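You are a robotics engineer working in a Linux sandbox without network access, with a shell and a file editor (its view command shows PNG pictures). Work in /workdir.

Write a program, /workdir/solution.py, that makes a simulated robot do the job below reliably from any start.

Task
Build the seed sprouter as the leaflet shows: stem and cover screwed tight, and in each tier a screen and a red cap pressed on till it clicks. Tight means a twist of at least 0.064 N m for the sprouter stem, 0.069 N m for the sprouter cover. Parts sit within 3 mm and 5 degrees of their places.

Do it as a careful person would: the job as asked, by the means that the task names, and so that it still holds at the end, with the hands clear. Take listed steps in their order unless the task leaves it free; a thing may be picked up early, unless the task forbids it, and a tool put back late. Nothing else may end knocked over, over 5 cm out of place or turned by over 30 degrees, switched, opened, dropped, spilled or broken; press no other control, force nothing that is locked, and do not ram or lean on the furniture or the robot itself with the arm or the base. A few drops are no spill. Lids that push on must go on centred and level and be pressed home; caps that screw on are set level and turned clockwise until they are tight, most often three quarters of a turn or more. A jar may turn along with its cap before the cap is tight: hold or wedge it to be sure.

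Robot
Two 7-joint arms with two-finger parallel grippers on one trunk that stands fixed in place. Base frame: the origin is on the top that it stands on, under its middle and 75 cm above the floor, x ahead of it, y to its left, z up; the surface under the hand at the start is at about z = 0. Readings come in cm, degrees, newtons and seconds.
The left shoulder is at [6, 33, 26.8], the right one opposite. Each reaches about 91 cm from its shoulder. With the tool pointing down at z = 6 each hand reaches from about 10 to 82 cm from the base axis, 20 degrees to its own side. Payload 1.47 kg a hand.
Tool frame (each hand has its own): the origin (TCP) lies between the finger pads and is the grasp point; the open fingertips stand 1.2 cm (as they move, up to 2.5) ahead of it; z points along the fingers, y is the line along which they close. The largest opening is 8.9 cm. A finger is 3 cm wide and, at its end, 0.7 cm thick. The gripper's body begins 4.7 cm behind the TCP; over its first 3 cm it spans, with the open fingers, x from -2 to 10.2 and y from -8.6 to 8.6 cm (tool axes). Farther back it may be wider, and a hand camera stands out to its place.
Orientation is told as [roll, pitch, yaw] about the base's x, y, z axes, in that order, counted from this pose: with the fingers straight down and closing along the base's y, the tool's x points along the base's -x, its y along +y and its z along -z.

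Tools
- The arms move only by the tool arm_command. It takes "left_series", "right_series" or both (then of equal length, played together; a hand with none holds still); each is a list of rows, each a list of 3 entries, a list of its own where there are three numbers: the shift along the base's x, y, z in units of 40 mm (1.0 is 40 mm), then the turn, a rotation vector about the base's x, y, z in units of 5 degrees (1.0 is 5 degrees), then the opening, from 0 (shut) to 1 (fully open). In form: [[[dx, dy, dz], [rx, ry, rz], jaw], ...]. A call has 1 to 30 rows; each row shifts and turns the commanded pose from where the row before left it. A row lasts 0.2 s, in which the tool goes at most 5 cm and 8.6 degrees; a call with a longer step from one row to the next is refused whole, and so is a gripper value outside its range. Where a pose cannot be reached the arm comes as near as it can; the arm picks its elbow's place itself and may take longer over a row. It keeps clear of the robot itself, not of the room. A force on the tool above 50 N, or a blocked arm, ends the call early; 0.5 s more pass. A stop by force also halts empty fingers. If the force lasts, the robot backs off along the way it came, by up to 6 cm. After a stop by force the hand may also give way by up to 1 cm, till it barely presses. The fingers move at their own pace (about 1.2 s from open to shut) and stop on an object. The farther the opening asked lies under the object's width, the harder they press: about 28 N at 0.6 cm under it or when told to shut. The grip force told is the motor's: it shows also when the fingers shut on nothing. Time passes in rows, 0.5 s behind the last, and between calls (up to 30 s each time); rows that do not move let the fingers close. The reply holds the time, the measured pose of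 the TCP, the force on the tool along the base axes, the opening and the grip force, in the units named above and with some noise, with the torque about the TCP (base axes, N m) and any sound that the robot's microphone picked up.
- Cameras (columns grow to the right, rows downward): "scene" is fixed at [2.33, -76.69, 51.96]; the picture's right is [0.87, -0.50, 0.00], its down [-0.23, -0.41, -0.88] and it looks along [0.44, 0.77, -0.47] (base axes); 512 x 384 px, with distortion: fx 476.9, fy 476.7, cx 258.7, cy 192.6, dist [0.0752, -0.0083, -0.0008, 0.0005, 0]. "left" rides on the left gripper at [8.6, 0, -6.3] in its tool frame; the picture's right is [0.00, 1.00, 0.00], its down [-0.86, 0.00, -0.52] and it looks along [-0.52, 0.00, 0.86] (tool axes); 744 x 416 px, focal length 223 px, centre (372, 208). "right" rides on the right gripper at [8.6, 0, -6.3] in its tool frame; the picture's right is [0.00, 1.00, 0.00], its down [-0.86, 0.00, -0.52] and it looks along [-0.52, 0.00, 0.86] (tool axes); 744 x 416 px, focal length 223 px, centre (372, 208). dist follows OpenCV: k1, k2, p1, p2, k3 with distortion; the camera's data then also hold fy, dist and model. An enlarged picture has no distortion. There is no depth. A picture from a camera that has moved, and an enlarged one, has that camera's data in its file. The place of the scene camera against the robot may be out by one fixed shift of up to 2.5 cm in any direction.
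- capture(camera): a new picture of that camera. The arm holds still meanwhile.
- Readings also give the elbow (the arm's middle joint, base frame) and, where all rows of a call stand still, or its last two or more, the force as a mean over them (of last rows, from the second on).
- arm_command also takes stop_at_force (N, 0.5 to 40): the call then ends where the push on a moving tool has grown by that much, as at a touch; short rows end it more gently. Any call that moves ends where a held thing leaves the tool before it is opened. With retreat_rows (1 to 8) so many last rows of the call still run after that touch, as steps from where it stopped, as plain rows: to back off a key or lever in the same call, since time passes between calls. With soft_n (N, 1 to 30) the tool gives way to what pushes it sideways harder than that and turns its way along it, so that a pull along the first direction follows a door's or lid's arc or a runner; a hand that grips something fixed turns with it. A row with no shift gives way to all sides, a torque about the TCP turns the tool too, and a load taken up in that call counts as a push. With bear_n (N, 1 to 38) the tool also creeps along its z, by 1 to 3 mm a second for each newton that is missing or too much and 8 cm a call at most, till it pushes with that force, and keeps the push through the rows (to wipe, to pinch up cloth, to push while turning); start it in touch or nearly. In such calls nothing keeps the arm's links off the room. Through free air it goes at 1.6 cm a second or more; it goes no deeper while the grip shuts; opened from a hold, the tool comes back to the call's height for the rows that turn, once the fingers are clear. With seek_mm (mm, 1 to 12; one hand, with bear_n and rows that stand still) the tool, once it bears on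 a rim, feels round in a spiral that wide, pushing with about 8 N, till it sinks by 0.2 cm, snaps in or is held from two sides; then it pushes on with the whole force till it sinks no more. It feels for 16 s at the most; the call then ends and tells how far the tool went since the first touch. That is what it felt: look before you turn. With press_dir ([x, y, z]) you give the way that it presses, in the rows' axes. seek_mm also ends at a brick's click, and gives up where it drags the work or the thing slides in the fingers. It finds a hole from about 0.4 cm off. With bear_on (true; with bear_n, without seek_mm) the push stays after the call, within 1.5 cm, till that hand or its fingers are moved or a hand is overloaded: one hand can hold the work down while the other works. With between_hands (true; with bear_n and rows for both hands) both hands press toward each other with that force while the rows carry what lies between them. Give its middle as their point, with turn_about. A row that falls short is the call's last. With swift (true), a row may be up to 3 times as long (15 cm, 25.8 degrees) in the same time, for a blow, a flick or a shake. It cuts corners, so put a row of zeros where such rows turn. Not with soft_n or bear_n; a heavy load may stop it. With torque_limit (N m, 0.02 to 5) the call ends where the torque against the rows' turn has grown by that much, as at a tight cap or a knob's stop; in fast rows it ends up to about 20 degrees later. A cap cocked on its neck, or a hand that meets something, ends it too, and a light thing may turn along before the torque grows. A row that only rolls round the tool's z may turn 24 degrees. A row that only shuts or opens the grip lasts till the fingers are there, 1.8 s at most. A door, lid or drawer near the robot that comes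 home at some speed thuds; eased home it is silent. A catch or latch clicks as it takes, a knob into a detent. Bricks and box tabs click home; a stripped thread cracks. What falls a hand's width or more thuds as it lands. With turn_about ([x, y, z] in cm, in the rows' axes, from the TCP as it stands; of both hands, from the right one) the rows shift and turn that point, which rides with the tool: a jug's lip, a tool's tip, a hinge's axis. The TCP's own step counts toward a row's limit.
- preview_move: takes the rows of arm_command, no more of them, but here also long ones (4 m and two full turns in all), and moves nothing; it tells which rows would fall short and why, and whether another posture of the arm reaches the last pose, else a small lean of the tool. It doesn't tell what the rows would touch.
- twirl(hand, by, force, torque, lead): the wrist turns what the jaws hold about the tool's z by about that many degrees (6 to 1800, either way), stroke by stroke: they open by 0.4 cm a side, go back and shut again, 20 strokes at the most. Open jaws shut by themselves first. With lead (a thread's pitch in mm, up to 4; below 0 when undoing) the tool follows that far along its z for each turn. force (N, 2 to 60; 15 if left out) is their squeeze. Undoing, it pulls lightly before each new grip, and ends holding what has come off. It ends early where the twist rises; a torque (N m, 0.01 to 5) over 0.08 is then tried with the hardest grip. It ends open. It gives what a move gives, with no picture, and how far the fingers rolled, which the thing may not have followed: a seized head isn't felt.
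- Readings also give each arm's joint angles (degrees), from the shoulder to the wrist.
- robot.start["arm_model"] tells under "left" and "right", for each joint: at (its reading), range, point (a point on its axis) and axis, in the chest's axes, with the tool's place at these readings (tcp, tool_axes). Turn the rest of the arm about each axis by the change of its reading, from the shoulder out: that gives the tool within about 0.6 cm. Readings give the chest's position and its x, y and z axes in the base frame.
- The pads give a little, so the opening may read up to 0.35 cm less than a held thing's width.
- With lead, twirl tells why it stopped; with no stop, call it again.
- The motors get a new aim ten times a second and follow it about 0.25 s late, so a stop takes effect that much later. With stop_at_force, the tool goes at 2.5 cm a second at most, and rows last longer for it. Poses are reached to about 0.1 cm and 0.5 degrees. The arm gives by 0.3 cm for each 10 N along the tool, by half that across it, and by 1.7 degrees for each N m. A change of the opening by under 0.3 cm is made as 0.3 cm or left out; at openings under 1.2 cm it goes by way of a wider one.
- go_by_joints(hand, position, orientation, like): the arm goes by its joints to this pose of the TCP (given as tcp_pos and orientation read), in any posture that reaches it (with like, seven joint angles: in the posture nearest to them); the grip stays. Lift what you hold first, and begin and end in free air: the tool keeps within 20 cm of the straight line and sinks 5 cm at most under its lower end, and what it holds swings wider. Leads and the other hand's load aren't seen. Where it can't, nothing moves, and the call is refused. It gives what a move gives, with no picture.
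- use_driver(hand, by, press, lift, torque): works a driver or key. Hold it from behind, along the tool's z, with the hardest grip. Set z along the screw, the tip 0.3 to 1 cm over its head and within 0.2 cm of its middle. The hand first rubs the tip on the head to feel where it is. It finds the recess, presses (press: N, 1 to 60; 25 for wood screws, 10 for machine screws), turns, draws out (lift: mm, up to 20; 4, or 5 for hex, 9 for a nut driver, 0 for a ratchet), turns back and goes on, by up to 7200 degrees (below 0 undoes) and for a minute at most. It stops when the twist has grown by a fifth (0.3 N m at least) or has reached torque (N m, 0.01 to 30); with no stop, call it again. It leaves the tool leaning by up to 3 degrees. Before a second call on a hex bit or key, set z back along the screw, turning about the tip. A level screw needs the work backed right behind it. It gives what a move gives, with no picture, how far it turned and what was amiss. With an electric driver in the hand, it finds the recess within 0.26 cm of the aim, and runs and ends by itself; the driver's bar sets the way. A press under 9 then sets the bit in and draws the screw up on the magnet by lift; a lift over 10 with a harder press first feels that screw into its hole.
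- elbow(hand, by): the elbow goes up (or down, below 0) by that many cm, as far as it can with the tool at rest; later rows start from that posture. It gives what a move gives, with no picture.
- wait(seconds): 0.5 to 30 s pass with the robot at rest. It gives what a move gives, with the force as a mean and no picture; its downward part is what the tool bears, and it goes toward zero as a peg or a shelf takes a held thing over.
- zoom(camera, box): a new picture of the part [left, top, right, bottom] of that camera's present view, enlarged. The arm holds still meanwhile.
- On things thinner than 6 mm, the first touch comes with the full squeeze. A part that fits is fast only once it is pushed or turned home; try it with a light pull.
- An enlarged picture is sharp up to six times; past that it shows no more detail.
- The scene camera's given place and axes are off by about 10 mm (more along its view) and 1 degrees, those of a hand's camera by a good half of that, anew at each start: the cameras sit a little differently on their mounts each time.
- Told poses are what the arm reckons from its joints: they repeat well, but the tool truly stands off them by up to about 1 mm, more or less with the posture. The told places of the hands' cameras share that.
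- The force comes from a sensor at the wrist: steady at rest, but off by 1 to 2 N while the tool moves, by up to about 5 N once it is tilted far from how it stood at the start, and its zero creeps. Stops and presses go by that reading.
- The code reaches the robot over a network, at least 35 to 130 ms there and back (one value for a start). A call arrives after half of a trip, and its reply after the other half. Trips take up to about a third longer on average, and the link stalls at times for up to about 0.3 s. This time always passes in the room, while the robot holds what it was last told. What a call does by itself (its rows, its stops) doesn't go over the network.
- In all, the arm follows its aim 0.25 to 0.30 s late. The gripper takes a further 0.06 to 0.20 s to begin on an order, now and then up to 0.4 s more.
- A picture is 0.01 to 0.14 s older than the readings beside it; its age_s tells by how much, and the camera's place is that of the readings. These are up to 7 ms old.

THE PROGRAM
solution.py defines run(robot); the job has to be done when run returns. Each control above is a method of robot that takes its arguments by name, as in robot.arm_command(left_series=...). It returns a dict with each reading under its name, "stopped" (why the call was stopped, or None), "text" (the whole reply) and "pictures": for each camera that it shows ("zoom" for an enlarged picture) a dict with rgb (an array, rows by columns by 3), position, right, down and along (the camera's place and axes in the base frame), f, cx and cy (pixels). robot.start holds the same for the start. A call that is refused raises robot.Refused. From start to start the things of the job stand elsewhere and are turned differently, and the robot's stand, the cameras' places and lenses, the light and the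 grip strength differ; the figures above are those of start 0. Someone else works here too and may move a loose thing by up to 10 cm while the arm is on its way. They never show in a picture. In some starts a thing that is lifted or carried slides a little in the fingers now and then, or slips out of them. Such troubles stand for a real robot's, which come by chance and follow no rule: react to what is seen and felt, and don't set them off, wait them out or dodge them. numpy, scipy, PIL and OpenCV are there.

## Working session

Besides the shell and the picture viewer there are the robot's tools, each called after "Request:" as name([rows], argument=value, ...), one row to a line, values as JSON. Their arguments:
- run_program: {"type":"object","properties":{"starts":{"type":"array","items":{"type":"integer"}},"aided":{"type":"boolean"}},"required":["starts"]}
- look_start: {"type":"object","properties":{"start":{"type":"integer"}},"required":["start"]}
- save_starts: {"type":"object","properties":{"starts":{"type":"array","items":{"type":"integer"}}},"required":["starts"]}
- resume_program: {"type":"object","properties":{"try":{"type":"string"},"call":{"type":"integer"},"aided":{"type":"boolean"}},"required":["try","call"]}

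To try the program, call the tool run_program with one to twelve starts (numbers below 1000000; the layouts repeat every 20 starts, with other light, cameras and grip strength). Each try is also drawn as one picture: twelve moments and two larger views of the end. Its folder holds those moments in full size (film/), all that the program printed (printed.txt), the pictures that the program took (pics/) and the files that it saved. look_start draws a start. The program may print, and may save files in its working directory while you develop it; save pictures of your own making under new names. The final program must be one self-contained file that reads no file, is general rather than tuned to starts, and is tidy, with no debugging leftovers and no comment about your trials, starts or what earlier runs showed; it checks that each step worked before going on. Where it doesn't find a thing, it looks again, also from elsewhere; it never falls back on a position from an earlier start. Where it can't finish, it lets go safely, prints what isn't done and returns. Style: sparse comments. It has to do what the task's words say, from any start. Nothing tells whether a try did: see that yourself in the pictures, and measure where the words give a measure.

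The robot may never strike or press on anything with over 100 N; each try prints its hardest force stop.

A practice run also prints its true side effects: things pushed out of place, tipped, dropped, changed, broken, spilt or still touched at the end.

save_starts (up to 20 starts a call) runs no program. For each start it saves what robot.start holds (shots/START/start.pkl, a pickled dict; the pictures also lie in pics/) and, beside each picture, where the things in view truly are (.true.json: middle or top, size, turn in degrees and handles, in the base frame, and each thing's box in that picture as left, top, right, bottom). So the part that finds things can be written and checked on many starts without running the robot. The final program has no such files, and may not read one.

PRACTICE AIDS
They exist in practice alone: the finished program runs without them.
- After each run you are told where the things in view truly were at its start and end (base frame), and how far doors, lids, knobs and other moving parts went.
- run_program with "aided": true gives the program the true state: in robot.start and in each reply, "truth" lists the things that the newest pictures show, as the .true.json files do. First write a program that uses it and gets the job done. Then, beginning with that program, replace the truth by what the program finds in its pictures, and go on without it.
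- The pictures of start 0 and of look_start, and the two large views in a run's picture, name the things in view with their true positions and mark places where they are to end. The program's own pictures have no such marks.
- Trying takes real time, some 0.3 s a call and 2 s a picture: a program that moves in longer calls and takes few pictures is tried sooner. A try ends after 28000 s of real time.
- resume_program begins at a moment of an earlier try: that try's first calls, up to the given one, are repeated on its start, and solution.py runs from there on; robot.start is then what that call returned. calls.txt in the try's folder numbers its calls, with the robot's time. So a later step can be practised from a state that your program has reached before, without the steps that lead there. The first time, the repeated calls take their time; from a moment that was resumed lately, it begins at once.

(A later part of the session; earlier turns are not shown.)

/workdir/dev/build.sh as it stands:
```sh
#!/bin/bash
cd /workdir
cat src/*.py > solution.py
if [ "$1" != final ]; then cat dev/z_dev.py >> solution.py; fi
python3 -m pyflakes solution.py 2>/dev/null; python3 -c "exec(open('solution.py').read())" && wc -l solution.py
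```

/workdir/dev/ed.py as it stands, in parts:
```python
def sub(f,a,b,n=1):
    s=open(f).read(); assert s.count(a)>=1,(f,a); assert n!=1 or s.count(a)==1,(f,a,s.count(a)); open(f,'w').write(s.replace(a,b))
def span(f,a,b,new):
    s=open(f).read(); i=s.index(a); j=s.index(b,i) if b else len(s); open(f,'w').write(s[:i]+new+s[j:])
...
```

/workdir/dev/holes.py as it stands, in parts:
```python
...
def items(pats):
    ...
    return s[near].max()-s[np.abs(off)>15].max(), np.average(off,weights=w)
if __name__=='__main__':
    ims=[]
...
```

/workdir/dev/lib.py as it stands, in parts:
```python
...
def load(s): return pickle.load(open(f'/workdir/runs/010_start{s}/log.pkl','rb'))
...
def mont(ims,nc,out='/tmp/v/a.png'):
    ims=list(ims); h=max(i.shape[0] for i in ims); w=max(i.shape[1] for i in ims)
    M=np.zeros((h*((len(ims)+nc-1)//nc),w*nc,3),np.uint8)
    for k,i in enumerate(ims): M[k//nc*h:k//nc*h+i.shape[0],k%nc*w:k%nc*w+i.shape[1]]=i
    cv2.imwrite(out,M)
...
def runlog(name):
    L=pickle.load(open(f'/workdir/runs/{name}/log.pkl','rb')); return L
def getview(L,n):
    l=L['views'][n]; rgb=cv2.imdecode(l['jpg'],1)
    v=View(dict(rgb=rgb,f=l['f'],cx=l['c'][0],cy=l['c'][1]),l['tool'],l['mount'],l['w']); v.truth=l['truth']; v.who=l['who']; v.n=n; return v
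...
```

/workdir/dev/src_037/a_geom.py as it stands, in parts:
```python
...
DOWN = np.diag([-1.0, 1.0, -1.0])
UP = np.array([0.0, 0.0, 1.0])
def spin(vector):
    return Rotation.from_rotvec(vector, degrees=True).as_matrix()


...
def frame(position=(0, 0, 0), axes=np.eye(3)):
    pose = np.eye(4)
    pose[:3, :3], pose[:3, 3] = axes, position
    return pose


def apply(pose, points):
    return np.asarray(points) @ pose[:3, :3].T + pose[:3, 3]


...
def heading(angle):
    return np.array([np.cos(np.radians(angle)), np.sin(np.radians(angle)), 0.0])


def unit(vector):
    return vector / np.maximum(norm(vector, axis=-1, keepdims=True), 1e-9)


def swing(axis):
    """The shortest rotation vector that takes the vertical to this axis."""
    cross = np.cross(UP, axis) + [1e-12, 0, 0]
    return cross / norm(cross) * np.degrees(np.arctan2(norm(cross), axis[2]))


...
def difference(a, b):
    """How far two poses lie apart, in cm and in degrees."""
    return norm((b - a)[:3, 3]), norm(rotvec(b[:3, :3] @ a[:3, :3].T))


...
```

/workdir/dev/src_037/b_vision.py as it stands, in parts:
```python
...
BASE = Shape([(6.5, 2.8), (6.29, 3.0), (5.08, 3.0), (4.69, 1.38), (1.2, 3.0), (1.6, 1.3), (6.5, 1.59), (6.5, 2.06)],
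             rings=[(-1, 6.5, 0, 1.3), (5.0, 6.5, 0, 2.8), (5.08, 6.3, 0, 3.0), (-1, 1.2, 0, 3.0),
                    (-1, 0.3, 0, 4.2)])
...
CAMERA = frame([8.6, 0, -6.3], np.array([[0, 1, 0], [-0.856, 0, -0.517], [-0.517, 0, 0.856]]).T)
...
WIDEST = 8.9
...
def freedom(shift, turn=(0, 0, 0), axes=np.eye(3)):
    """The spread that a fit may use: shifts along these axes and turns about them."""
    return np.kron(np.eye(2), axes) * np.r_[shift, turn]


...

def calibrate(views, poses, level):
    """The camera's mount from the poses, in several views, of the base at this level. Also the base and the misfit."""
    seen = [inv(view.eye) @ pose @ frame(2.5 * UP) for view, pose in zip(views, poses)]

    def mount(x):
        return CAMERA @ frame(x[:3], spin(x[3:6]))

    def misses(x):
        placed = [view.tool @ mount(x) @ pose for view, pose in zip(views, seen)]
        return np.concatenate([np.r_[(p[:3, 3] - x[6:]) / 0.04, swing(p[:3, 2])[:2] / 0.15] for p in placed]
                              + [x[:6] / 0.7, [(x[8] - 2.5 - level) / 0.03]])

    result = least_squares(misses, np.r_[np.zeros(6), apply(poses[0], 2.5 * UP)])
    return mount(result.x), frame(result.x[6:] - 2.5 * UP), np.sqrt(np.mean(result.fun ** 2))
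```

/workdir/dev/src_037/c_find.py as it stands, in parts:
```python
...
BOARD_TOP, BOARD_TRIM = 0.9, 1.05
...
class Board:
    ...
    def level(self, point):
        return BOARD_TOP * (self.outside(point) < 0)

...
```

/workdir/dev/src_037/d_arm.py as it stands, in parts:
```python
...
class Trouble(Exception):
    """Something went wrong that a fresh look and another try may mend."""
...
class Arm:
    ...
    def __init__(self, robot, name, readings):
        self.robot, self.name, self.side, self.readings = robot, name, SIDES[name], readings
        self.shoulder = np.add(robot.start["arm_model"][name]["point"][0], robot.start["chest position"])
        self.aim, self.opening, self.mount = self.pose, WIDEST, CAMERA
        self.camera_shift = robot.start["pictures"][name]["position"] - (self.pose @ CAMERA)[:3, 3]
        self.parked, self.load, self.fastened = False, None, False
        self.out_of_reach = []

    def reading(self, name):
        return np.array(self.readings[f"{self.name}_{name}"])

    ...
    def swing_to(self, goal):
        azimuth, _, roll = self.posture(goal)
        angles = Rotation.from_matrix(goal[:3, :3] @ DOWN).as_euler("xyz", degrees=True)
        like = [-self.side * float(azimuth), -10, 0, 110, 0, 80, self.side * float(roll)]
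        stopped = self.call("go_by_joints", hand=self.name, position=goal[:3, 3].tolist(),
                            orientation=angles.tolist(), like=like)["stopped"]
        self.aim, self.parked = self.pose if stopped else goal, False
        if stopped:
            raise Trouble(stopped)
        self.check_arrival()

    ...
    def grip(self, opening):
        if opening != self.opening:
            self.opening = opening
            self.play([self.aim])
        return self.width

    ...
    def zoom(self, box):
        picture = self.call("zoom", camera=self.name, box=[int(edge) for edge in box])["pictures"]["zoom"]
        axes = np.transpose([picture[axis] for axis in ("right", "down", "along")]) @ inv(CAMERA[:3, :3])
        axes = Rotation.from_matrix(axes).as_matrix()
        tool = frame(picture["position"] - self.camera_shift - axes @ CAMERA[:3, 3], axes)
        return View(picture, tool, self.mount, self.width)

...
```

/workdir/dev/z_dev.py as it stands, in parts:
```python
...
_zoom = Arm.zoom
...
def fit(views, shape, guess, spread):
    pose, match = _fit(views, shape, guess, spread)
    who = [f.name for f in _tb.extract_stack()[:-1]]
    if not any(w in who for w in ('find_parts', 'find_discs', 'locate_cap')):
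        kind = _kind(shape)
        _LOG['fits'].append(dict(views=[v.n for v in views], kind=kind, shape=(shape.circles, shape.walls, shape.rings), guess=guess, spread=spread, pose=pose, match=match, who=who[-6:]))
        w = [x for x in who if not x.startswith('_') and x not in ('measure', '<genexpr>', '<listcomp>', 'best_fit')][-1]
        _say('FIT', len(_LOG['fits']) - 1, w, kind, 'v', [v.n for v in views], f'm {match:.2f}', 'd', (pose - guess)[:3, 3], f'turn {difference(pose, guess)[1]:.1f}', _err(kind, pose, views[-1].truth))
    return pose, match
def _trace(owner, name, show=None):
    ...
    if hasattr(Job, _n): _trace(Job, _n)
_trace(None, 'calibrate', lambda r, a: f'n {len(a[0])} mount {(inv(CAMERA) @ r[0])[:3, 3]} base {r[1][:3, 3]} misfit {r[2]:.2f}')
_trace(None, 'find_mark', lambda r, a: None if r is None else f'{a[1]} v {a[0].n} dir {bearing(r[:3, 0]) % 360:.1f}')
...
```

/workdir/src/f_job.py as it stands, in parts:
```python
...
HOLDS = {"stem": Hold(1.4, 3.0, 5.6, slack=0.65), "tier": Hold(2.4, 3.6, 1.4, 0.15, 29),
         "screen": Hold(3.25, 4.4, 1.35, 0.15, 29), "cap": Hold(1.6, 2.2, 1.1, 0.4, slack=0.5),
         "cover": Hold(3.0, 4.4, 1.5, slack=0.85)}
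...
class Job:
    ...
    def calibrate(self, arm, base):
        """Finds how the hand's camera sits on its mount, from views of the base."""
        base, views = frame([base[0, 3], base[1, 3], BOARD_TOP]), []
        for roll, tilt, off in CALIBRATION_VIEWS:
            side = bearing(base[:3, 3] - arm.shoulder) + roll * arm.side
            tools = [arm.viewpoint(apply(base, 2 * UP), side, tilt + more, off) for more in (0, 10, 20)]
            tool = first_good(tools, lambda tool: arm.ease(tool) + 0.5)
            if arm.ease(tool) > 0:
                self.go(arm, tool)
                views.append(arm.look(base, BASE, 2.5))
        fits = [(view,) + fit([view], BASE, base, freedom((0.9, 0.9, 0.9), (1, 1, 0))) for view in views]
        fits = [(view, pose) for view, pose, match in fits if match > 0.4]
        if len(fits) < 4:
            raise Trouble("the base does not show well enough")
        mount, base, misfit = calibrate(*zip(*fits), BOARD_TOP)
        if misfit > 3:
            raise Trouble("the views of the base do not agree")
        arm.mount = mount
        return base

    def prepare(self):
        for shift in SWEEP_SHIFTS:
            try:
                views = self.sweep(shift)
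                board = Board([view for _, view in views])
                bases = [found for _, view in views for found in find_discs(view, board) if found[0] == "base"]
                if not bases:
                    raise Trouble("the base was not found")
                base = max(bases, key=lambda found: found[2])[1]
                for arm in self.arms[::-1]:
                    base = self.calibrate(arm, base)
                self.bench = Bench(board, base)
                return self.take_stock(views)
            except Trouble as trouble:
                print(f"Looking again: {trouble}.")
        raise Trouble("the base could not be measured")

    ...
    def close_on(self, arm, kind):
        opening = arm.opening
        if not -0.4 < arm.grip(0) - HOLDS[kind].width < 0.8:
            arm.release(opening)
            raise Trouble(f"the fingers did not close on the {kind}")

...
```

View /tmp/v/a.png

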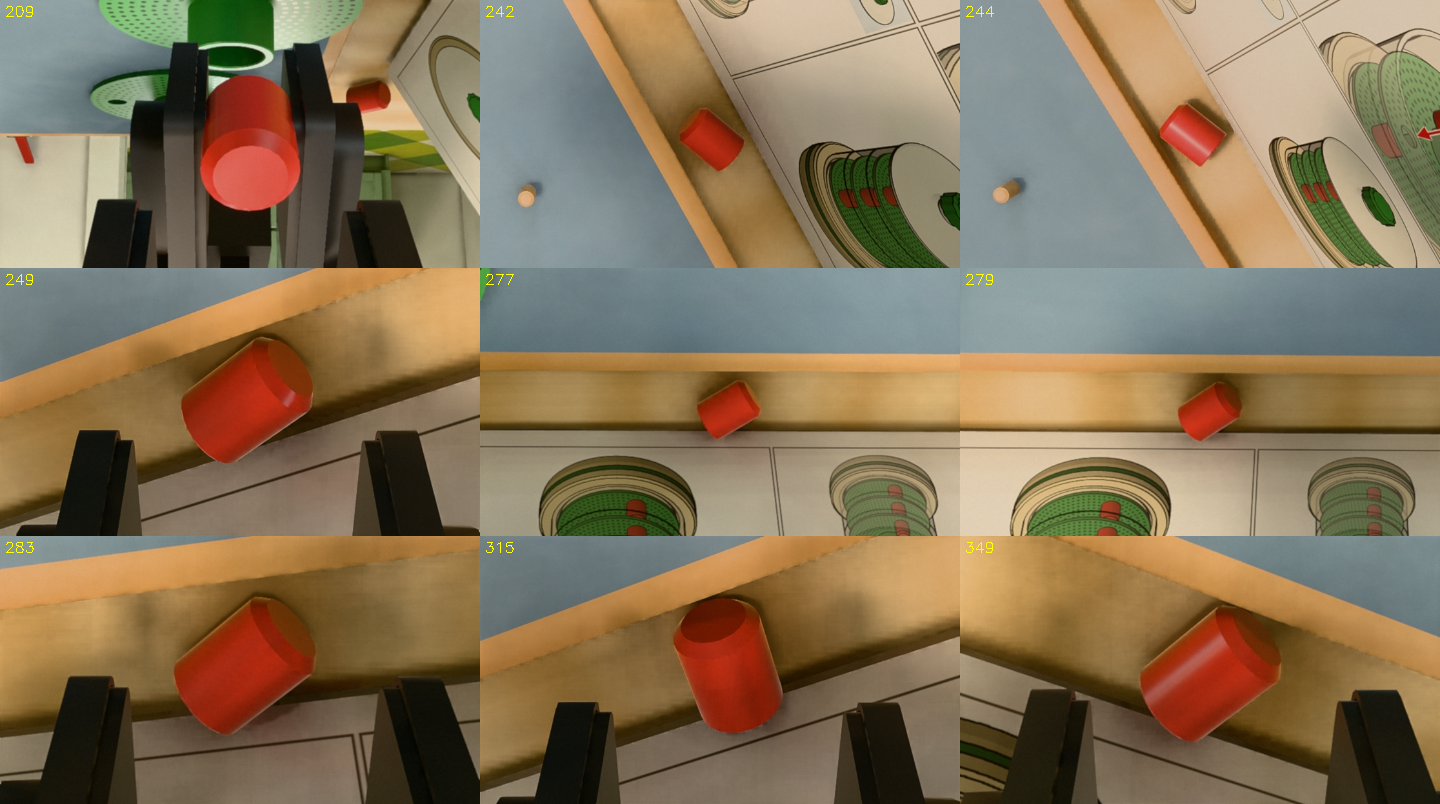

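Request:
save_starts(starts=[114,115,116,118,119,100,102,103])

```text
shots/114: start.pkl, pics/000_scene.true.json, pics/000_right.true.json, pics/000_left.true.json
shots/115: start.pkl, pics/000_scene.true.json, pics/000_right.true.json, pics/000_left.true.json
shots/116: start.pkl, pics/000_scene.true.json, pics/000_right.true.json, pics/000_left.true.json
shots/118: start.pkl, pics/000_scene.true.json, pics/000_right.true.json, pics/000_left.true.json
shots/119: start.pkl, pics/000_scene.true.json, pics/000_right.true.json, pics/000_left.true.json
shots/100: start.pkl, pics/000_scene.true.json, pics/000_right.true.json, pics/000_left.true.json
shots/102: start.pkl, pics/000_scene.true.json, pics/000_right.true.json, pics/000_left.true.json
shots/103: start.pkl, pics/000_scene.true.json, pics/000_right.true.json, pics/000_left.true.json
```

```bash
cd /workdir && for s in 116 103 115; do echo == $s; awk '{print $1,$2,$4}' runs/037_start$s/calls.txt | tr '\n' ';' | sed 's/arm_command/a/g; s/go_by_joints/g/g; s/zoom/z/g' | python3 -c "
import sys
it=[x.split() for x in sys.stdin.read().split(';') if x]
p=0;o=[]
for n,t,k in it:
    if float(t)-p>9: o.append(f'{n}@{t}({k},{float(t)-p:.0f})')
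    p=float(t)
print(' '.join(o))"; done
```

```text
== 116
36@73.4(g,12) 382@829.4(g,15) 501@1096.2(g,11)
== 103
36@71.2(g,12) 464@1041.9(g,15)
== 115
36@74.6(g,13) 385@840.8(g,15) 510@1121.7(a,9)
```

```bash
cd /workdir && python3 - <<'E'
exec(open('dev/lib.py').read())
for s in (114, 115, 116, 118, 119, 100, 102, 103):
    st=pickle.load(open(f'shots/{s}/start.pkl','rb'))
    o=[]
    for h in ('left','right'):
        R=Rotation.from_euler('xyz',st[h+'_orientation'],degrees=True).as_matrix()@DOWN
        p=st['pictures'][h]
        o.append((np.array(p['position'])-(frame(st[h+'_tcp_pos'],R)@CAMERA)[:3,3]).round(2))
    print(s,*o)
E
cat dev/ed.py; for s in 116 103 115; do echo == $s; awk '{print $1,$2,$4}' runs/037_start$s/calls.txt | tr '\n' ';' | sed 's/arm_command/a/g; s/go_by_joints/g/g; s/zoom/z/g' | python3 -c "
import sys
it=[x.split() for x in sys.stdin.read().split(';') if x]
s=''.join(k for n,t,k in it)
import re
print([ (m.start()+1,it[m.start()][1]) for m in re.finditer('gzgza?gg?zgz',s)])"; done
```

```text
114 [-0.07  0.01 -0.06] [0.06 0.07 0.01]
115 [-0.01 -0.01 -0.01] [-0.02  0.09  0.02]
116 [ 0.01 -0.   -0.03] [-0.13  0.    0.02]
118 [-0.04  0.01 -0.02] [ 0.07 -0.04 -0.01]
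119 [ 0.    0.01 -0.02] [-0.04 -0.05  0.03]
100 [-0.03  0.05 -0.06] [ 0.05 -0.03  0.  ]
102 [-0.01  0.06 -0.04] [ 0.   -0.1   0.03]
103 [-0.03  0.03 -0.08] [0.09 0.01 0.  ]
def sub(f,a,b,n=1):
    s=open(f).read(); assert s.count(a)>=1,(f,a); assert n!=1 or s.count(a)==1,(f,a,s.count(a)); open(f,'w').write(s.replace(a,b))
def span(f,a,b,new):
    s=open(f).read(); i=s.index(a); j=s.index(b,i) if b else len(s); open(f,'w').write(s[:i]+new+s[j:])
A,B,C,D,Eb,F=('/workdir/src/'+x for x in('a_geom.py','b_vision.py','c_find.py','d_arm.py','e_bench.py','f_job.py'))
== 116
[(2, '10.3'), (11, '27.4'), (19, '37.4'), (28, '52.3'), (138, '269.8'), (372, '802.1'), (491, '1073.7')]
== 103
[(2, '7.1'), (11, '25.1'), (19, '36.2'), (28, '50.7'), (195, '434.0'), (454, '1016.1')]
== 115
[(2, '10.2'), (11, '28.3'), (19, '39.4'), (28, '53.6'), (375, '814.0')]
```

```bash
cd /workdir && python3 - <<'E'
exec(open('dev/ed.py').read())
sub(D,'''        self.aim, self.opening, self.mount = self.pose, WIDEST, CAMERA
        self.camera_shift = robot.start["pictures"][name]["position"] - (self.pose @ CAMERA)[:3, 3]
''','''        self.aim, self.opening = self.pose, WIDEST
        self.mount = frame(apply(inv(self.pose), robot.start["pictures"][name]["position"]), CAMERA[:3, :3])
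''')
sub(D,'''        axes = Rotation.from_matrix(axes).as_matrix()
        tool = frame(picture["position"] - self.camera_shift - axes @ CAMERA[:3, 3], axes)
        return''','''        tool = frame(self.reading("tcp_pos"), Rotation.from_matrix(axes).as_matrix())
        return''')
span(B,'def calibrate(views, poses, level):',None,'''def solve_mount(views, poses, level):
    """The camera's mount from the poses, in several views, of the base at this level. Also the base and the misfit."""
    seen = [inv(view.eye) @ pose @ frame(2.5 * UP) for view, pose in zip(views, poses)]

    def mount(x):
        return views[0].mount @ frame(x[:3], spin(x[3:6]))

    def misses(x):
        placed = [view.tool @ mount(x) @ pose for view, pose in zip(views, seen)]
        return np.concatenate([np.r_[(p[:3, 3] - x[6:]) / 0.04, swing(p[:3, 2])[:2] / 0.15] for p in placed]
                              + [x[:6] / 0.7, [(x[8] - 2.5 - level) / 0.03]])

    result = least_squares(misses, np.r_[np.zeros(6), apply(poses[0], 2.5 * UP)])
    return mount(result.x), frame(result.x[6:] - 2.5 * UP), np.sqrt(np.mean(result.fun ** 2))


def calibrate(views, base, level):
    """The camera's mount and the base's pose, refined in turn from views of the base. None if they don't agree."""
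    for reach in (1.2, 0.7, 0.2):
        fits = [(view,) + fit([view], BASE, base, freedom([reach] * 3, (1, 1, 0))) for view in views]
        floor = max([0.4] + [0.7 * match for _, _, match in fits])
        fits = [(view, pose) for view, pose, match in fits if match > floor]
        if not fits:
            return None
        mount, base, misfit = solve_mount(*zip(*fits), level)
        for view in views:
            view.mount = mount
    return (mount, base) if len(fits) > 3 and misfit < 3 else None


''')
span(F,'        fits = [(view,) + fit([view], BASE, base','    def prepare','''        result = calibrate(views, base, BOARD_TOP)
        if result is None:
            raise Trouble("the base does not show well enough")
        arm.mount, base = result
        return base

''')
sub('dev/z_dev.py',"_trace(None, 'calibrate', lambda","_trace(None, 'solve_mount', lambda")
sub('dev/z_dev.py',"'find_parts', 'find_discs', 'locate_cap'","'find_parts', 'find_discs', 'locate_cap', 'calibrate'")
E
cat > dev/caltest.py <<'E'
exec(open('/workdir/dev/lib.py').read())
rng=np.random.default_rng(1)
for n in sys.argv[1:]:
    L=runlog(os.path.basename(n))
    for h in ('left','right'):
        idx=[i for i,v in enumerate(L['views']) if v['arm']==h and 'calibrate' in v['who']][-6:]
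        true=[v for v in L['views'] if v['arm']==h][-1]['mount']
        out=[]
        for rep in range(2):
            d=unit(rng.normal(size=3))*2.0; r=unit(rng.normal(size=3))*1.3; b=heading(rng.uniform(0,360))*1.5
            views=[getview(L,i) for i in idx]
            for v in views: v.mount=true@frame(d,spin(r))
            t=time.time(); res=calibrate(views,frame(np.array([35,0,.9])+b),.9)
            out.append('FAIL' if res is None else f"{difference(res[0],true)[0]:.2f}/{difference(res[0],true)[1]:.2f} base {res[1][:3,3].round(2)} {time.time()-t:.0f}s")
        print(n,h,(inv(CAMERA)@true)[:3,3].round(2),*out,flush=True)
E
timeout 560 python3 dev/caltest.py runs/036_start6[4-9] runs/036_start7?
```

```text
runs/036_start64 left [0.23 0.13 0.05] FAIL 0.02/0.03 base [29.88 -0.03  0.88] 2s
runs/036_start64 right [-0.54  0.01 -1.47] FAIL FAIL
runs/036_start65 left [0.25 0.49 0.86] 0.03/0.08 base [34.94 -0.07  0.9 ] 2s 0.03/0.08 base [34.94 -0.07  0.9 ] 2s
runs/036_start65 right [-0.46  0.48  1.24] 0.02/0.03 base [35.04  0.01  0.92] 2s 0.02/0.04 base [35.04  0.01  0.92] 2s
runs/036_start66 left [ 0.24 -0.49  0.34] 0.04/0.08 base [34.99 -0.05  0.91] 2s 0.04/0.08 base [34.99 -0.05  0.91] 2s
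runs/036_start66 right [-1.27 -0.29 -0.08] 0.18/0.30 base [35.   -0.04  0.89] 2s 0.18/0.30 base [35.   -0.04  0.89] 2s
runs/036_start67 left [-0.51  0.25  0.29] 0.02/0.05 base [34.98  0.07  0.9 ] 2s 0.02/0.05 base [34.98  0.07  0.9 ] 2s
runs/036_start67 right [ 0.83 -0.14 -0.32] 0.00/0.01 base [35.02  0.03  0.89] 2s 0.00/0.01 base [35.02  0.03  0.89] 2s
runs/036_start68 left [-0.04 -0.2   0.23] 0.03/0.07 base [29.94  0.07  0.9 ] 2s FAIL
runs/036_start68 right [-0.72  0.46 -0.9 ] FAIL FAIL
runs/036_start69 left [ 0.01 -0.06  0.16] 0.02/0.04 base [34.92  0.    0.93] 2s 0.02/0.04 base [34.92  0.    0.93] 2s
runs/036_start69 right [-0.1  -0.09 -0.39] 0.02/0.05 base [35.01  0.04  0.92] 2s 0.02/0.05 base [35.01  0.04  0.92] 2s
runs/036_start70 left [ 0.21 -0.25  0.34] 0.01/0.03 base [35.02 -0.01  0.89] 2s 0.01/0.03 base [35.02 -0.01  0.89] 2s
runs/036_start70 right [ 0.36  0.23 -0.28] 0.03/0.06 base [35.02 -0.01  0.92] 2s 0.04/0.07 base [35.02 -0.01  0.92] 2s
runs/036_start71 left [ 0.45 -0.09 -0.87] 0.02/0.04 base [34.93 -0.03  0.92] 2s 0.02/0.04 base [34.93 -0.03  0.92] 2s
runs/036_start71 right [0.57 0.44 0.1 ] 0.02/0.06 base [35.04 -0.02  0.89] 2s 0.02/0.06 base [35.04 -0.02  0.89] 2s
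runs/036_start72 left [ 0.01 -0.51 -0.01] 0.02/0.05 base [35.03  0.01  0.9 ] 2s 0.02/0.05 base [35.03  0.01  0.9 ] 2s
runs/036_start72 right [-0.01 -0.85 -0.53] 0.04/0.08 base [35.04 -0.04  0.88] 2s 0.04/0.08 base [35.04 -0.04  0.88] 3s
runs/036_start73 left [ 0.27 -0.21 -0.07] 0.02/0.04 base [35.04  0.07  0.92] 3s 0.02/0.04 base [35.04  0.07  0.92] 3s
runs/036_start73 right [ 0.62 -0.15 -0.26] 0.04/0.07 base [35.11 -0.11  0.91] 2s 0.04/0.07 base [35.11 -0.11  0.91] 2s
```

```bash
cd /workdir && python3 - <<'E'
import glob,re
n=0
for f in sorted(glob.glob('runs/*/dev.txt')):
    t=open(f).read().split('\n'); kind=None; idx=0; pk=0
    if not any('== add cap' in l for l in t): continue
    n+=1
    for i,l in enumerate(t):
        m=re.search(r'== add (\w+)',l)
        if m: kind=m[1]; idx+=1
        if '== pick' in l: pk+=1
        if 'left the tool' in l and 'TROUBLE' not in l:
            st=[x for x in t[:i] if '==' in x][-1]
            print(f.split('/')[1],idx,kind,'pick#',pk,st.split('==')[1],l[:120])
print(n)
E
```

```text
015_start10 6 screen pick# 6  pick left screen  234  585.8   l arm_c 5  [ 30.71 -28.49   7.34] [  0.1  23.9 109.7] F [-0.2 -0.5  0. ] w 0.0 >> stopped in row 5 (left h
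018_start2 7 cap pick# 9  pick right cap  278  647.5   r arm_c 5  [50.37 -5.31  6.68] [  0.1   0.1 -76.1] F [ 0.3 -0.2  0.5] w 0.0 >> stops so far: 1, the hardes
021_start14 5 tier pick# 7  insert left  269  574.1   l arm_c 8  [31.35 32.92 17.92] [  0.   24.1 125.6] F [-1.1  0.8 -0.3] w 0.0 >> stopped in row 5 (left hand
030_start54 4 cap pick# 6  insert right  250  531.4   r arm_c 6  [50.11 -1.31 23.01] [  0.  -44.9  89.9] F [-0.1 -0.9 -0.2] w 0.0 >> heard: thud | stopped in ro
030_start54 7 cap pick# 12  pick left cap  457  979.7   l arm_c 1  [32.77 -1.98 11.23] [ 0.  -0.1 41.8] F [-0.7  0.3  0.2] w 0.0 >> stopped in row 1 (left hand): 
036_start66 5 tier pick# 5  insert left  219  456.2   l arm_c 8  [34.86 29.26 23.05] [ -0.1  29.1 117.1] F [-0.1 -0.5  0.8] w 0.0 >> heard: thud | stopped in ro
54
```

```bash
cd /workdir && python3 - <<'E'
exec(open('dev/ed.py').read())
sub(F,'''        opening = arm.opening
        if not -0.4 < arm.grip(0) - HOLDS[kind].width < 0.8:''','''        opening = arm.opening
        if not -0.4 < arm.grip(0) - HOLDS[kind].width < (1.05 if kind == "cap" else 0.8):''')
E
dev/build.sh
```

```text
1650 solution.py
```

Request:
run_program(starts=[116,103,115,117,101,205])

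```text
start 116: the program ran to its end; ended at 1182 s after 534 calls; force stops 0; side effects: none; picture: runs/041_start116/film.png
truly, at the start (base frame, cm): sprouter tier middle [44.3, 17.9, 2.4], turned 88.0 degrees; seed screen middle [47.5, -15.0, 2.0], turned -90.0 degrees; sprouter tier middle [55.3, 34.4, 2.4], turned -63.0 degrees; seed screen middle [50.9, -26.8, 2.0], turned 82.0 degrees; sprouter tier middle [28.9, 32.5, 2.4], turned 8.0 degrees; seed screen middle [16.8, -23.2, 1.1], turned -179.0 degrees; sprouter stem middle [49.5, 0.0, 6.0], turned -90.0 degrees; siphon cap middle [21.6, -12.1, 0.8], turned -65.0 degrees; siphon cap middle [31.0, -24.9, 1.7], turned 176.0 degrees; siphon cap middle [46.3, -1.4, 1.7], turned 133.0 degrees; sprouter cover middle [29.5, 14.1, 2.5], turned -90.0 degrees; sprouter work board middle [40.0, 0.0, 1.1], turned -90.0 degrees; sprouter base middle [35.0, 0.0, 3.0], turned -90.0 degrees; sprouter leaflet middle [67.5, -4.0, 13.3], turned -90.0 degrees
truly, at the end (base frame, cm): sprouter tier middle [35.3, -0.4, 5.4], turned -88.0 degrees; seed screen middle [35.2, -0.4, 5.3], turned -88.0 degrees; sprouter tier middle [35.3, -0.4, 11.4], turned -89.0 degrees; seed screen middle [35.3, -0.5, 11.3], turned -89.0 degrees; sprouter tier middle [35.3, -0.4, 8.4], turned -91.0 degrees; seed screen middle [35.3, -0.4, 8.3], turned -91.0 degrees; sprouter stem middle [35.2, -0.4, 9.0], turned -50.0 degrees; siphon cap middle [31.7, -0.4, 8.5], turned 0.0 degrees; siphon cap middle [31.7, -0.4, 11.5], turned 23.0 degrees; siphon cap middle [31.7, -0.5, 5.5], turned -13.0 degrees; sprouter cover middle [35.2, -0.4, 14.5], turned -75.0 degrees
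The sprouter is built.
calls 534 pics 94 cpu 33 t 1181.9

start 103: the program ran to its end; ended at 1227 s after 549 calls; force stops 0; side effects: none; picture: runs/041_start103/film.png
truly, at the start (base frame, cm): sprouter tier middle [49.0, 8.7, 2.4], turned 98.0 degrees; seed screen middle [49.6, -10.4, 2.0], turned 71.0 degrees; sprouter tier middle [47.7, 32.3, 2.4], turned -170.0 degrees; seed screen middle [49.5, -28.9, 2.0], turned -131.0 degrees; seed screen middle [33.0, -28.5, 2.0], turned -90.0 degrees; sprouter stem middle [49.5, 0.0, 6.0], turned -90.0 degrees; siphon cap middle [30.3, -18.9, 1.7], turned 124.0 degrees; siphon cap middle [21.9, -11.7, 0.8], turned -49.0 degrees; siphon cap middle [39.6, -9.4, 1.7], turned 134.0 degrees; sprouter cover middle [32.5, 15.5, 2.5], turned -90.0 degrees; sprouter leaflet middle [67.5, -4.0, 13.3], turned -90.0 degrees; sprouter work board middle [40.0, 0.0, 1.1], turned -90.0 degrees; sprouter base middle [35.0, 0.0, 3.0], turned -90.0 degrees; orange t-shirt middle [73.6, 29.3, 3.2], its own corners (two of the hem, then the upper outer ends) [[75.0, 21.1, 0.2], [73.2, 27.9, 0.2], [83.9, 33.9, 0.1], [66.1, 23.6, 0.1]], the middle of its top edge [76.1, 37.0, 0.6], 19% lying open
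truly, at the end (base frame, cm): sprouter tier middle [35.2, -0.1, 5.4], turned -87.0 degrees; seed screen middle [35.3, 0.0, 5.3], turned -88.0 degrees; sprouter tier middle [35.2, -0.1, 11.4], turned -90.0 degrees; seed screen middle [35.2, -0.1, 11.3], turned -90.0 degrees; sprouter tier middle [35.3, -0.1, 8.4], turned -91.0 degrees; seed screen middle [35.3, -0.1, 8.3], turned -90.0 degrees; sprouter stem middle [35.2, -0.1, 9.0], turned -131.0 degrees; siphon cap middle [31.6, -0.1, 11.5], turned -12.0 degrees; siphon cap middle [31.7, -0.1, 8.5], turned -2.0 degrees; siphon cap middle [31.6, -0.2, 5.5], turned -2.0 degrees; sprouter cover middle [35.2, -0.1, 14.5], turned -118.0 degrees
The cap is not home yet.
The sprouter is built.
calls 549 pics 95 cpu 35 t 1227.1

start 115: the program ran to its end; ended at 1275 s after 565 calls; force stops 0; side effects: none; picture: runs/041_start115/film.png
truly, at the start (base frame, cm): sprouter tier middle [45.7, 15.2, 2.4], turned -96.0 degrees; seed screen middle [50.5, -16.0, 2.0], turned 0.0 degrees; sprouter tier middle [44.0, 31.2, 2.4], turned 147.0 degrees; seed screen middle [44.2, -28.1, 2.0], turned 3.0 degrees; sprouter tier middle [28.9, 32.3, 2.4], turned -88.0 degrees; seed screen middle [26.2, -31.7, 2.0], turned -84.0 degrees; sprouter stem middle [49.5, 0.0, 6.0], turned -90.0 degrees; siphon cap middle [25.1, -1.6, 1.7], turned 164.0 degrees; siphon cap middle [29.5, -23.8, 1.7], turned 32.0 degrees; siphon cap middle [54.7, -23.6, 1.7], turned -29.0 degrees; sprouter cover middle [25.2, 16.8, 2.5], turned -126.0 degrees; sprouter leaflet middle [67.6, -4.3, 13.3], turned -90.0 degrees; sprouter base middle [35.0, 0.0, 3.0], turned -90.0 degrees; sprouter work board middle [40.0, 0.0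, 1.1], turned -90.0 degrees
truly, at the end (base frame, cm): sprouter tier middle [35.1, -0.4, 5.4], turned -90.0 degrees; seed screen middle [35.1, -0.4, 5.3], turned -89.0 degrees; sprouter tier middle [35.1, -0.4, 8.4], turned -89.0 degrees; seed screen middle [35.2, -0.4, 8.3], turned -89.0 degrees; sprouter tier middle [35.1, -0.4, 11.4], turned -90.0 degrees; seed screen middle [35.0, -0.4, 11.3], turned -89.0 degrees; sprouter stem middle [35.1, -0.3, 9.0], turned -49.0 degrees; siphon cap middle [31.5, -0.4, 5.5], turned -152.0 degrees; siphon cap middle [31.5, -0.4, 8.5], turned -24.0 degrees; siphon cap middle [31.5, -0.3, 11.5], turned -12.0 degrees; sprouter cover middle [35.1, -0.3, 14.5], turned -98.0 degrees
Looking again: the screen is not where it was expected.
The sprouter is built.
calls 565 pics 102 cpu 44 t 1274.8

start 117: the program ran to its end; ended at 1177 s after 530 calls; force stops 0; side effects: none; picture: runs/041_start117/film.png
truly, at the start (base frame, cm): sprouter tier middle [49.2, 15.4, 2.4], turned -168.0 degrees; seed screen middle [49.8, -9.9, 2.0], turned 94.0 degrees; sprouter tier middle [54.3, 32.9, 2.4], turned 177.0 degrees; seed screen middle [48.1, -31.5, 2.0], turned 134.0 degrees; sprouter tier middle [34.3, 32.1, 2.4], turned 163.0 degrees; seed screen middle [21.2, -2.8, 1.6], turned -76.0 degrees; sprouter stem middle [49.5, 0.0, 6.0], turned -90.0 degrees; siphon cap middle [32.3, -22.5, 1.7], turned 129.0 degrees; siphon cap middle [21.5, -22.2, 0.8], turned 142.0 degrees; siphon cap middle [41.4, -10.6, 1.7], turned 130.0 degrees; sprouter cover middle [20.6, 16.4, 2.1], turned -173.0 degrees; sprouter base middle [35.0, 0.0, 3.0], turned -90.0 degrees; sprouter work board middle [40.0, 0.0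, 1.1], turned -90.0 degrees; sprouter leaflet middle [67.5, -4.0, 13.3], turned -90.0 degrees; orange t-shirt middle [73.6, 29.3, 3.2], its own corners (two of the hem, then the upper outer ends) [[75.0, 21.1, 0.2], [73.2, 27.9, 0.2], [83.9, 33.9, 0.1], [66.1, 23.6, 0.1]], the middle of its top edge [76.1, 37.0, 0.6], 19% lying open
truly, at the end (base frame, cm): sprouter tier middle [35.2, -0.2, 5.4], turned -92.0 degrees; seed screen middle [35.2, -0.2, 5.3], turned -92.0 degrees; sprouter tier middle [35.2, -0.2, 11.4], turned -90.0 degrees; seed screen middle [35.2, -0.2, 11.3], turned -90.0 degrees; sprouter tier middle [35.2, -0.2, 8.4], turned -88.0 degrees; seed screen middle [35.2, -0.3, 8.3], turned -88.0 degrees; sprouter stem middle [35.2, -0.2, 9.0], turned -132.0 degrees; siphon cap middle [31.6, -0.4, 8.5], turned 12.0 degrees; siphon cap middle [31.6, -0.2, 11.5], turned -117.0 degrees; siphon cap middle [31.6, -0.1, 5.5], turned -26.0 degrees; sprouter cover middle [35.2, -0.2, 14.5], turned -141.0 degrees
Looking again: the screen is not where it was expected.
The sprouter is built.
calls 530 pics 96 cpu 43 t 1176.9

start 101: the program ran to its end; ended at 1200 s after 555 calls; force stops 0; side effects: none; picture: runs/041_start101/film.png
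truly, at the start (base frame, cm): sprouter tier middle [49.6, 11.3, 2.4], turned 109.0 degrees; seed screen middle [49.9, -15.4, 2.0], turned -172.0 degrees; sprouter tier middle [54.5, 26.4, 2.4], turned -99.0 degrees; seed screen middle [47.5, -28.5, 2.0], turned -90.0 degrees; sprouter tier middle [28.0, 29.9, 2.4], turned 124.0 degrees; seed screen middle [33.2, -18.5, 2.0], turned -135.0 degrees; sprouter stem middle [49.5, 0.0, 6.0], turned -90.0 degrees; siphon cap middle [22.2, -23.7, 0.8], turned 96.0 degrees; siphon cap middle [20.9, -2.8, 0.8], turned -172.0 degrees; siphon cap middle [57.7, -28.8, 0.8], turned 44.0 degrees; sprouter cover middle [32.5, 15.5, 2.5], turned -90.0 degrees; sprouter base middle [35.0, 0.0, 3.0], turned -90.0 degrees; sprouter work board middle [40.0, 0.0, 1.1], turned -90.0 degrees; sprouter leaflet middle [67.5, -4.0, 13.3], turned -90.0 degrees
truly, at the end (base frame, cm): sprouter tier middle [35.3, -0.2, 5.4], turned -88.0 degrees; seed screen middle [35.3, -0.3, 8.3], turned -90.0 degrees; sprouter tier middle [35.3, -0.2, 11.4], turned -88.0 degrees; seed screen middle [35.3, -0.2, 11.3], turned -88.0 degrees; sprouter tier middle [35.3, -0.2, 8.4], turned -89.0 degrees; seed screen middle [35.3, -0.2, 5.3], turned -88.0 degrees; sprouter stem middle [35.3, -0.2, 9.0], turned -131.0 degrees; siphon cap middle [31.7, -0.3, 8.5], turned 26.0 degrees; siphon cap middle [31.7, -0.3, 5.5], turned 3.0 degrees; siphon cap middle [31.7, -0.3, 11.5], turned -11.0 degrees; sprouter cover middle [35.3, -0.2, 14.5], turned -72.0 degrees
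The sprouter is built.
calls 555 pics 95 cpu 37 t 1200.0

start 205: the program ran to its end; ended at 1241 s after 544 calls; force stops 0; side effects: none; picture: runs/041_start205/film.png
truly, at the start (base frame, cm): sprouter tier middle [47.5, 15.5, 2.4], turned -90.0 degrees; seed screen middle [47.5, -15.0, 2.0], turned -90.0 degrees; sprouter tier middle [49.4, 33.4, 2.4], turned 155.0 degrees; seed screen middle [48.8, -30.2, 2.0], turned 14.0 degrees; sprouter tier middle [31.3, 24.6, 2.4], turned 138.0 degrees; seed screen middle [30.4, -30.8, 2.0], turned -132.0 degrees; sprouter stem middle [49.5, 0.0, 6.0], turned -90.0 degrees; siphon cap middle [27.1, -15.3, 1.7], turned -118.0 degrees; siphon cap middle [21.2, -9.8, 0.8], turned -122.0 degrees; siphon cap middle [48.3, -3.4, 1.7], turned 137.0 degrees; sprouter cover middle [19.9, 5.1, 2.0], turned 75.0 degrees; sprouter base middle [35.0, 0.0, 3.0], turned -90.0 degrees; sprouter work board middle [40.0, 0.0, 1.1], turned -90.0 degrees; sprouter leaflet middle [67.5, -4.0, 13.3], turned -90.0 degrees
truly, at the end (base frame, cm): sprouter tier middle [35.3, -0.1, 5.4], turned -88.0 degrees; seed screen middle [35.2, 0.0, 5.3], turned -89.0 degrees; sprouter tier middle [35.2, -0.1, 11.4], turned -88.0 degrees; seed screen middle [35.2, 0.0, 11.3], turned -88.0 degrees; sprouter tier middle [35.2, -0.1, 8.4], turned -88.0 degrees; seed screen middle [35.3, -0.1, 8.3], turned -87.0 degrees; sprouter stem middle [35.2, -0.1, 9.0], turned -131.0 degrees; siphon cap middle [31.6, -0.2, 11.5], turned 10.0 degrees; siphon cap middle [31.6, -0.2, 8.5], turned 170.0 degrees; siphon cap middle [31.7, -0.2, 5.5], turned 16.0 degrees; sprouter cover middle [35.2, -0.1, 14.5], turned 57.0 degrees
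Looking again: the tier is not where it was expected.
The sprouter is built.
calls 544 pics 96 cpu 41 t 1240.6
```

```bash
cd /workdir && cat > dev/picmap.py <<'E'
import sys,glob,os
exec(open('/workdir/dev/lib.py').read())
def picmap(run):
    calls=[l.split() for l in open(f'/workdir/runs/{run}/calls.txt')]
    z=[int(c[0]) for c in calls if c[3]=='zoom']; p=sorted(glob.glob(f'/workdir/runs/{run}/pics/*_zoom.png'),key=lambda f:int(os.path.basename(f).split('_')[0]))
    return calls,dict(zip(z,p))
if __name__=='__main__':
    run,a,b=sys.argv[1],int(sys.argv[2]),int(sys.argv[3])
    calls,m=picmap(run); ims=[]
    print(' '.join(f"{c[0]}:{c[3][0]}{float(c[1])-float(calls[i-1][1]):.1f}" for i,c in enumerate(calls) if a<=int(c[0])<=b))
    for c,f in m.items():
        if a<=c<=b:
            im=cv2.imread(f); k=500/max(im.shape[:2]); im=cv2.resize(im,None,fx=k,fy=k,interpolation=cv2.INTER_AREA); cv2.putText(im,str(c),(4,16),0,.5,(0,255,255),1); ims.append(im)
    mont(ims,3)
E
python3 dev/picmap.py 037_start103 128 196
```

```text
128:a1.2 129:a3.1 130:a1.4 131:a1.7 132:a2.3 133:g5.3 134:a2.4 135:z0.2 136:a5.7 137:z0.1 138:a1.2 139:a6.7 140:a4.3 141:a1.2 142:a1.7 143:a1.9 144:g2.6 145:a1.7 146:z0.1 147:z0.4 148:g2.7 149:g2.1 150:z0.2 151:g3.4 152:a1.7 153:a7.3 154:z0.2 155:a1.1 156:a2.7 157:a1.4 158:a1.7 159:a2.3 160:g5.5 161:a2.5 162:z0.1 163:a5.7 164:z0.2 165:a1.1 166:a6.9 167:a2.2 168:a1.4 169:a2.7 170:a5.5 171:z0.1 172:a5.8 173:z0.1 174:a1.2 175:a6.7 176:a2.1 177:a1.4 178:a2.6 179:a5.5 180:z0.2 181:a5.7 182:z0.1 183:a1.3 184:a6.7 185:a2.1 186:a1.4 187:a2.7 188:a1.3 189:g5.0 190:a7.7 191:a2.5 192:a1.3 193:a2.4 194:g2.8 195:g2.4 196:z0.3
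```

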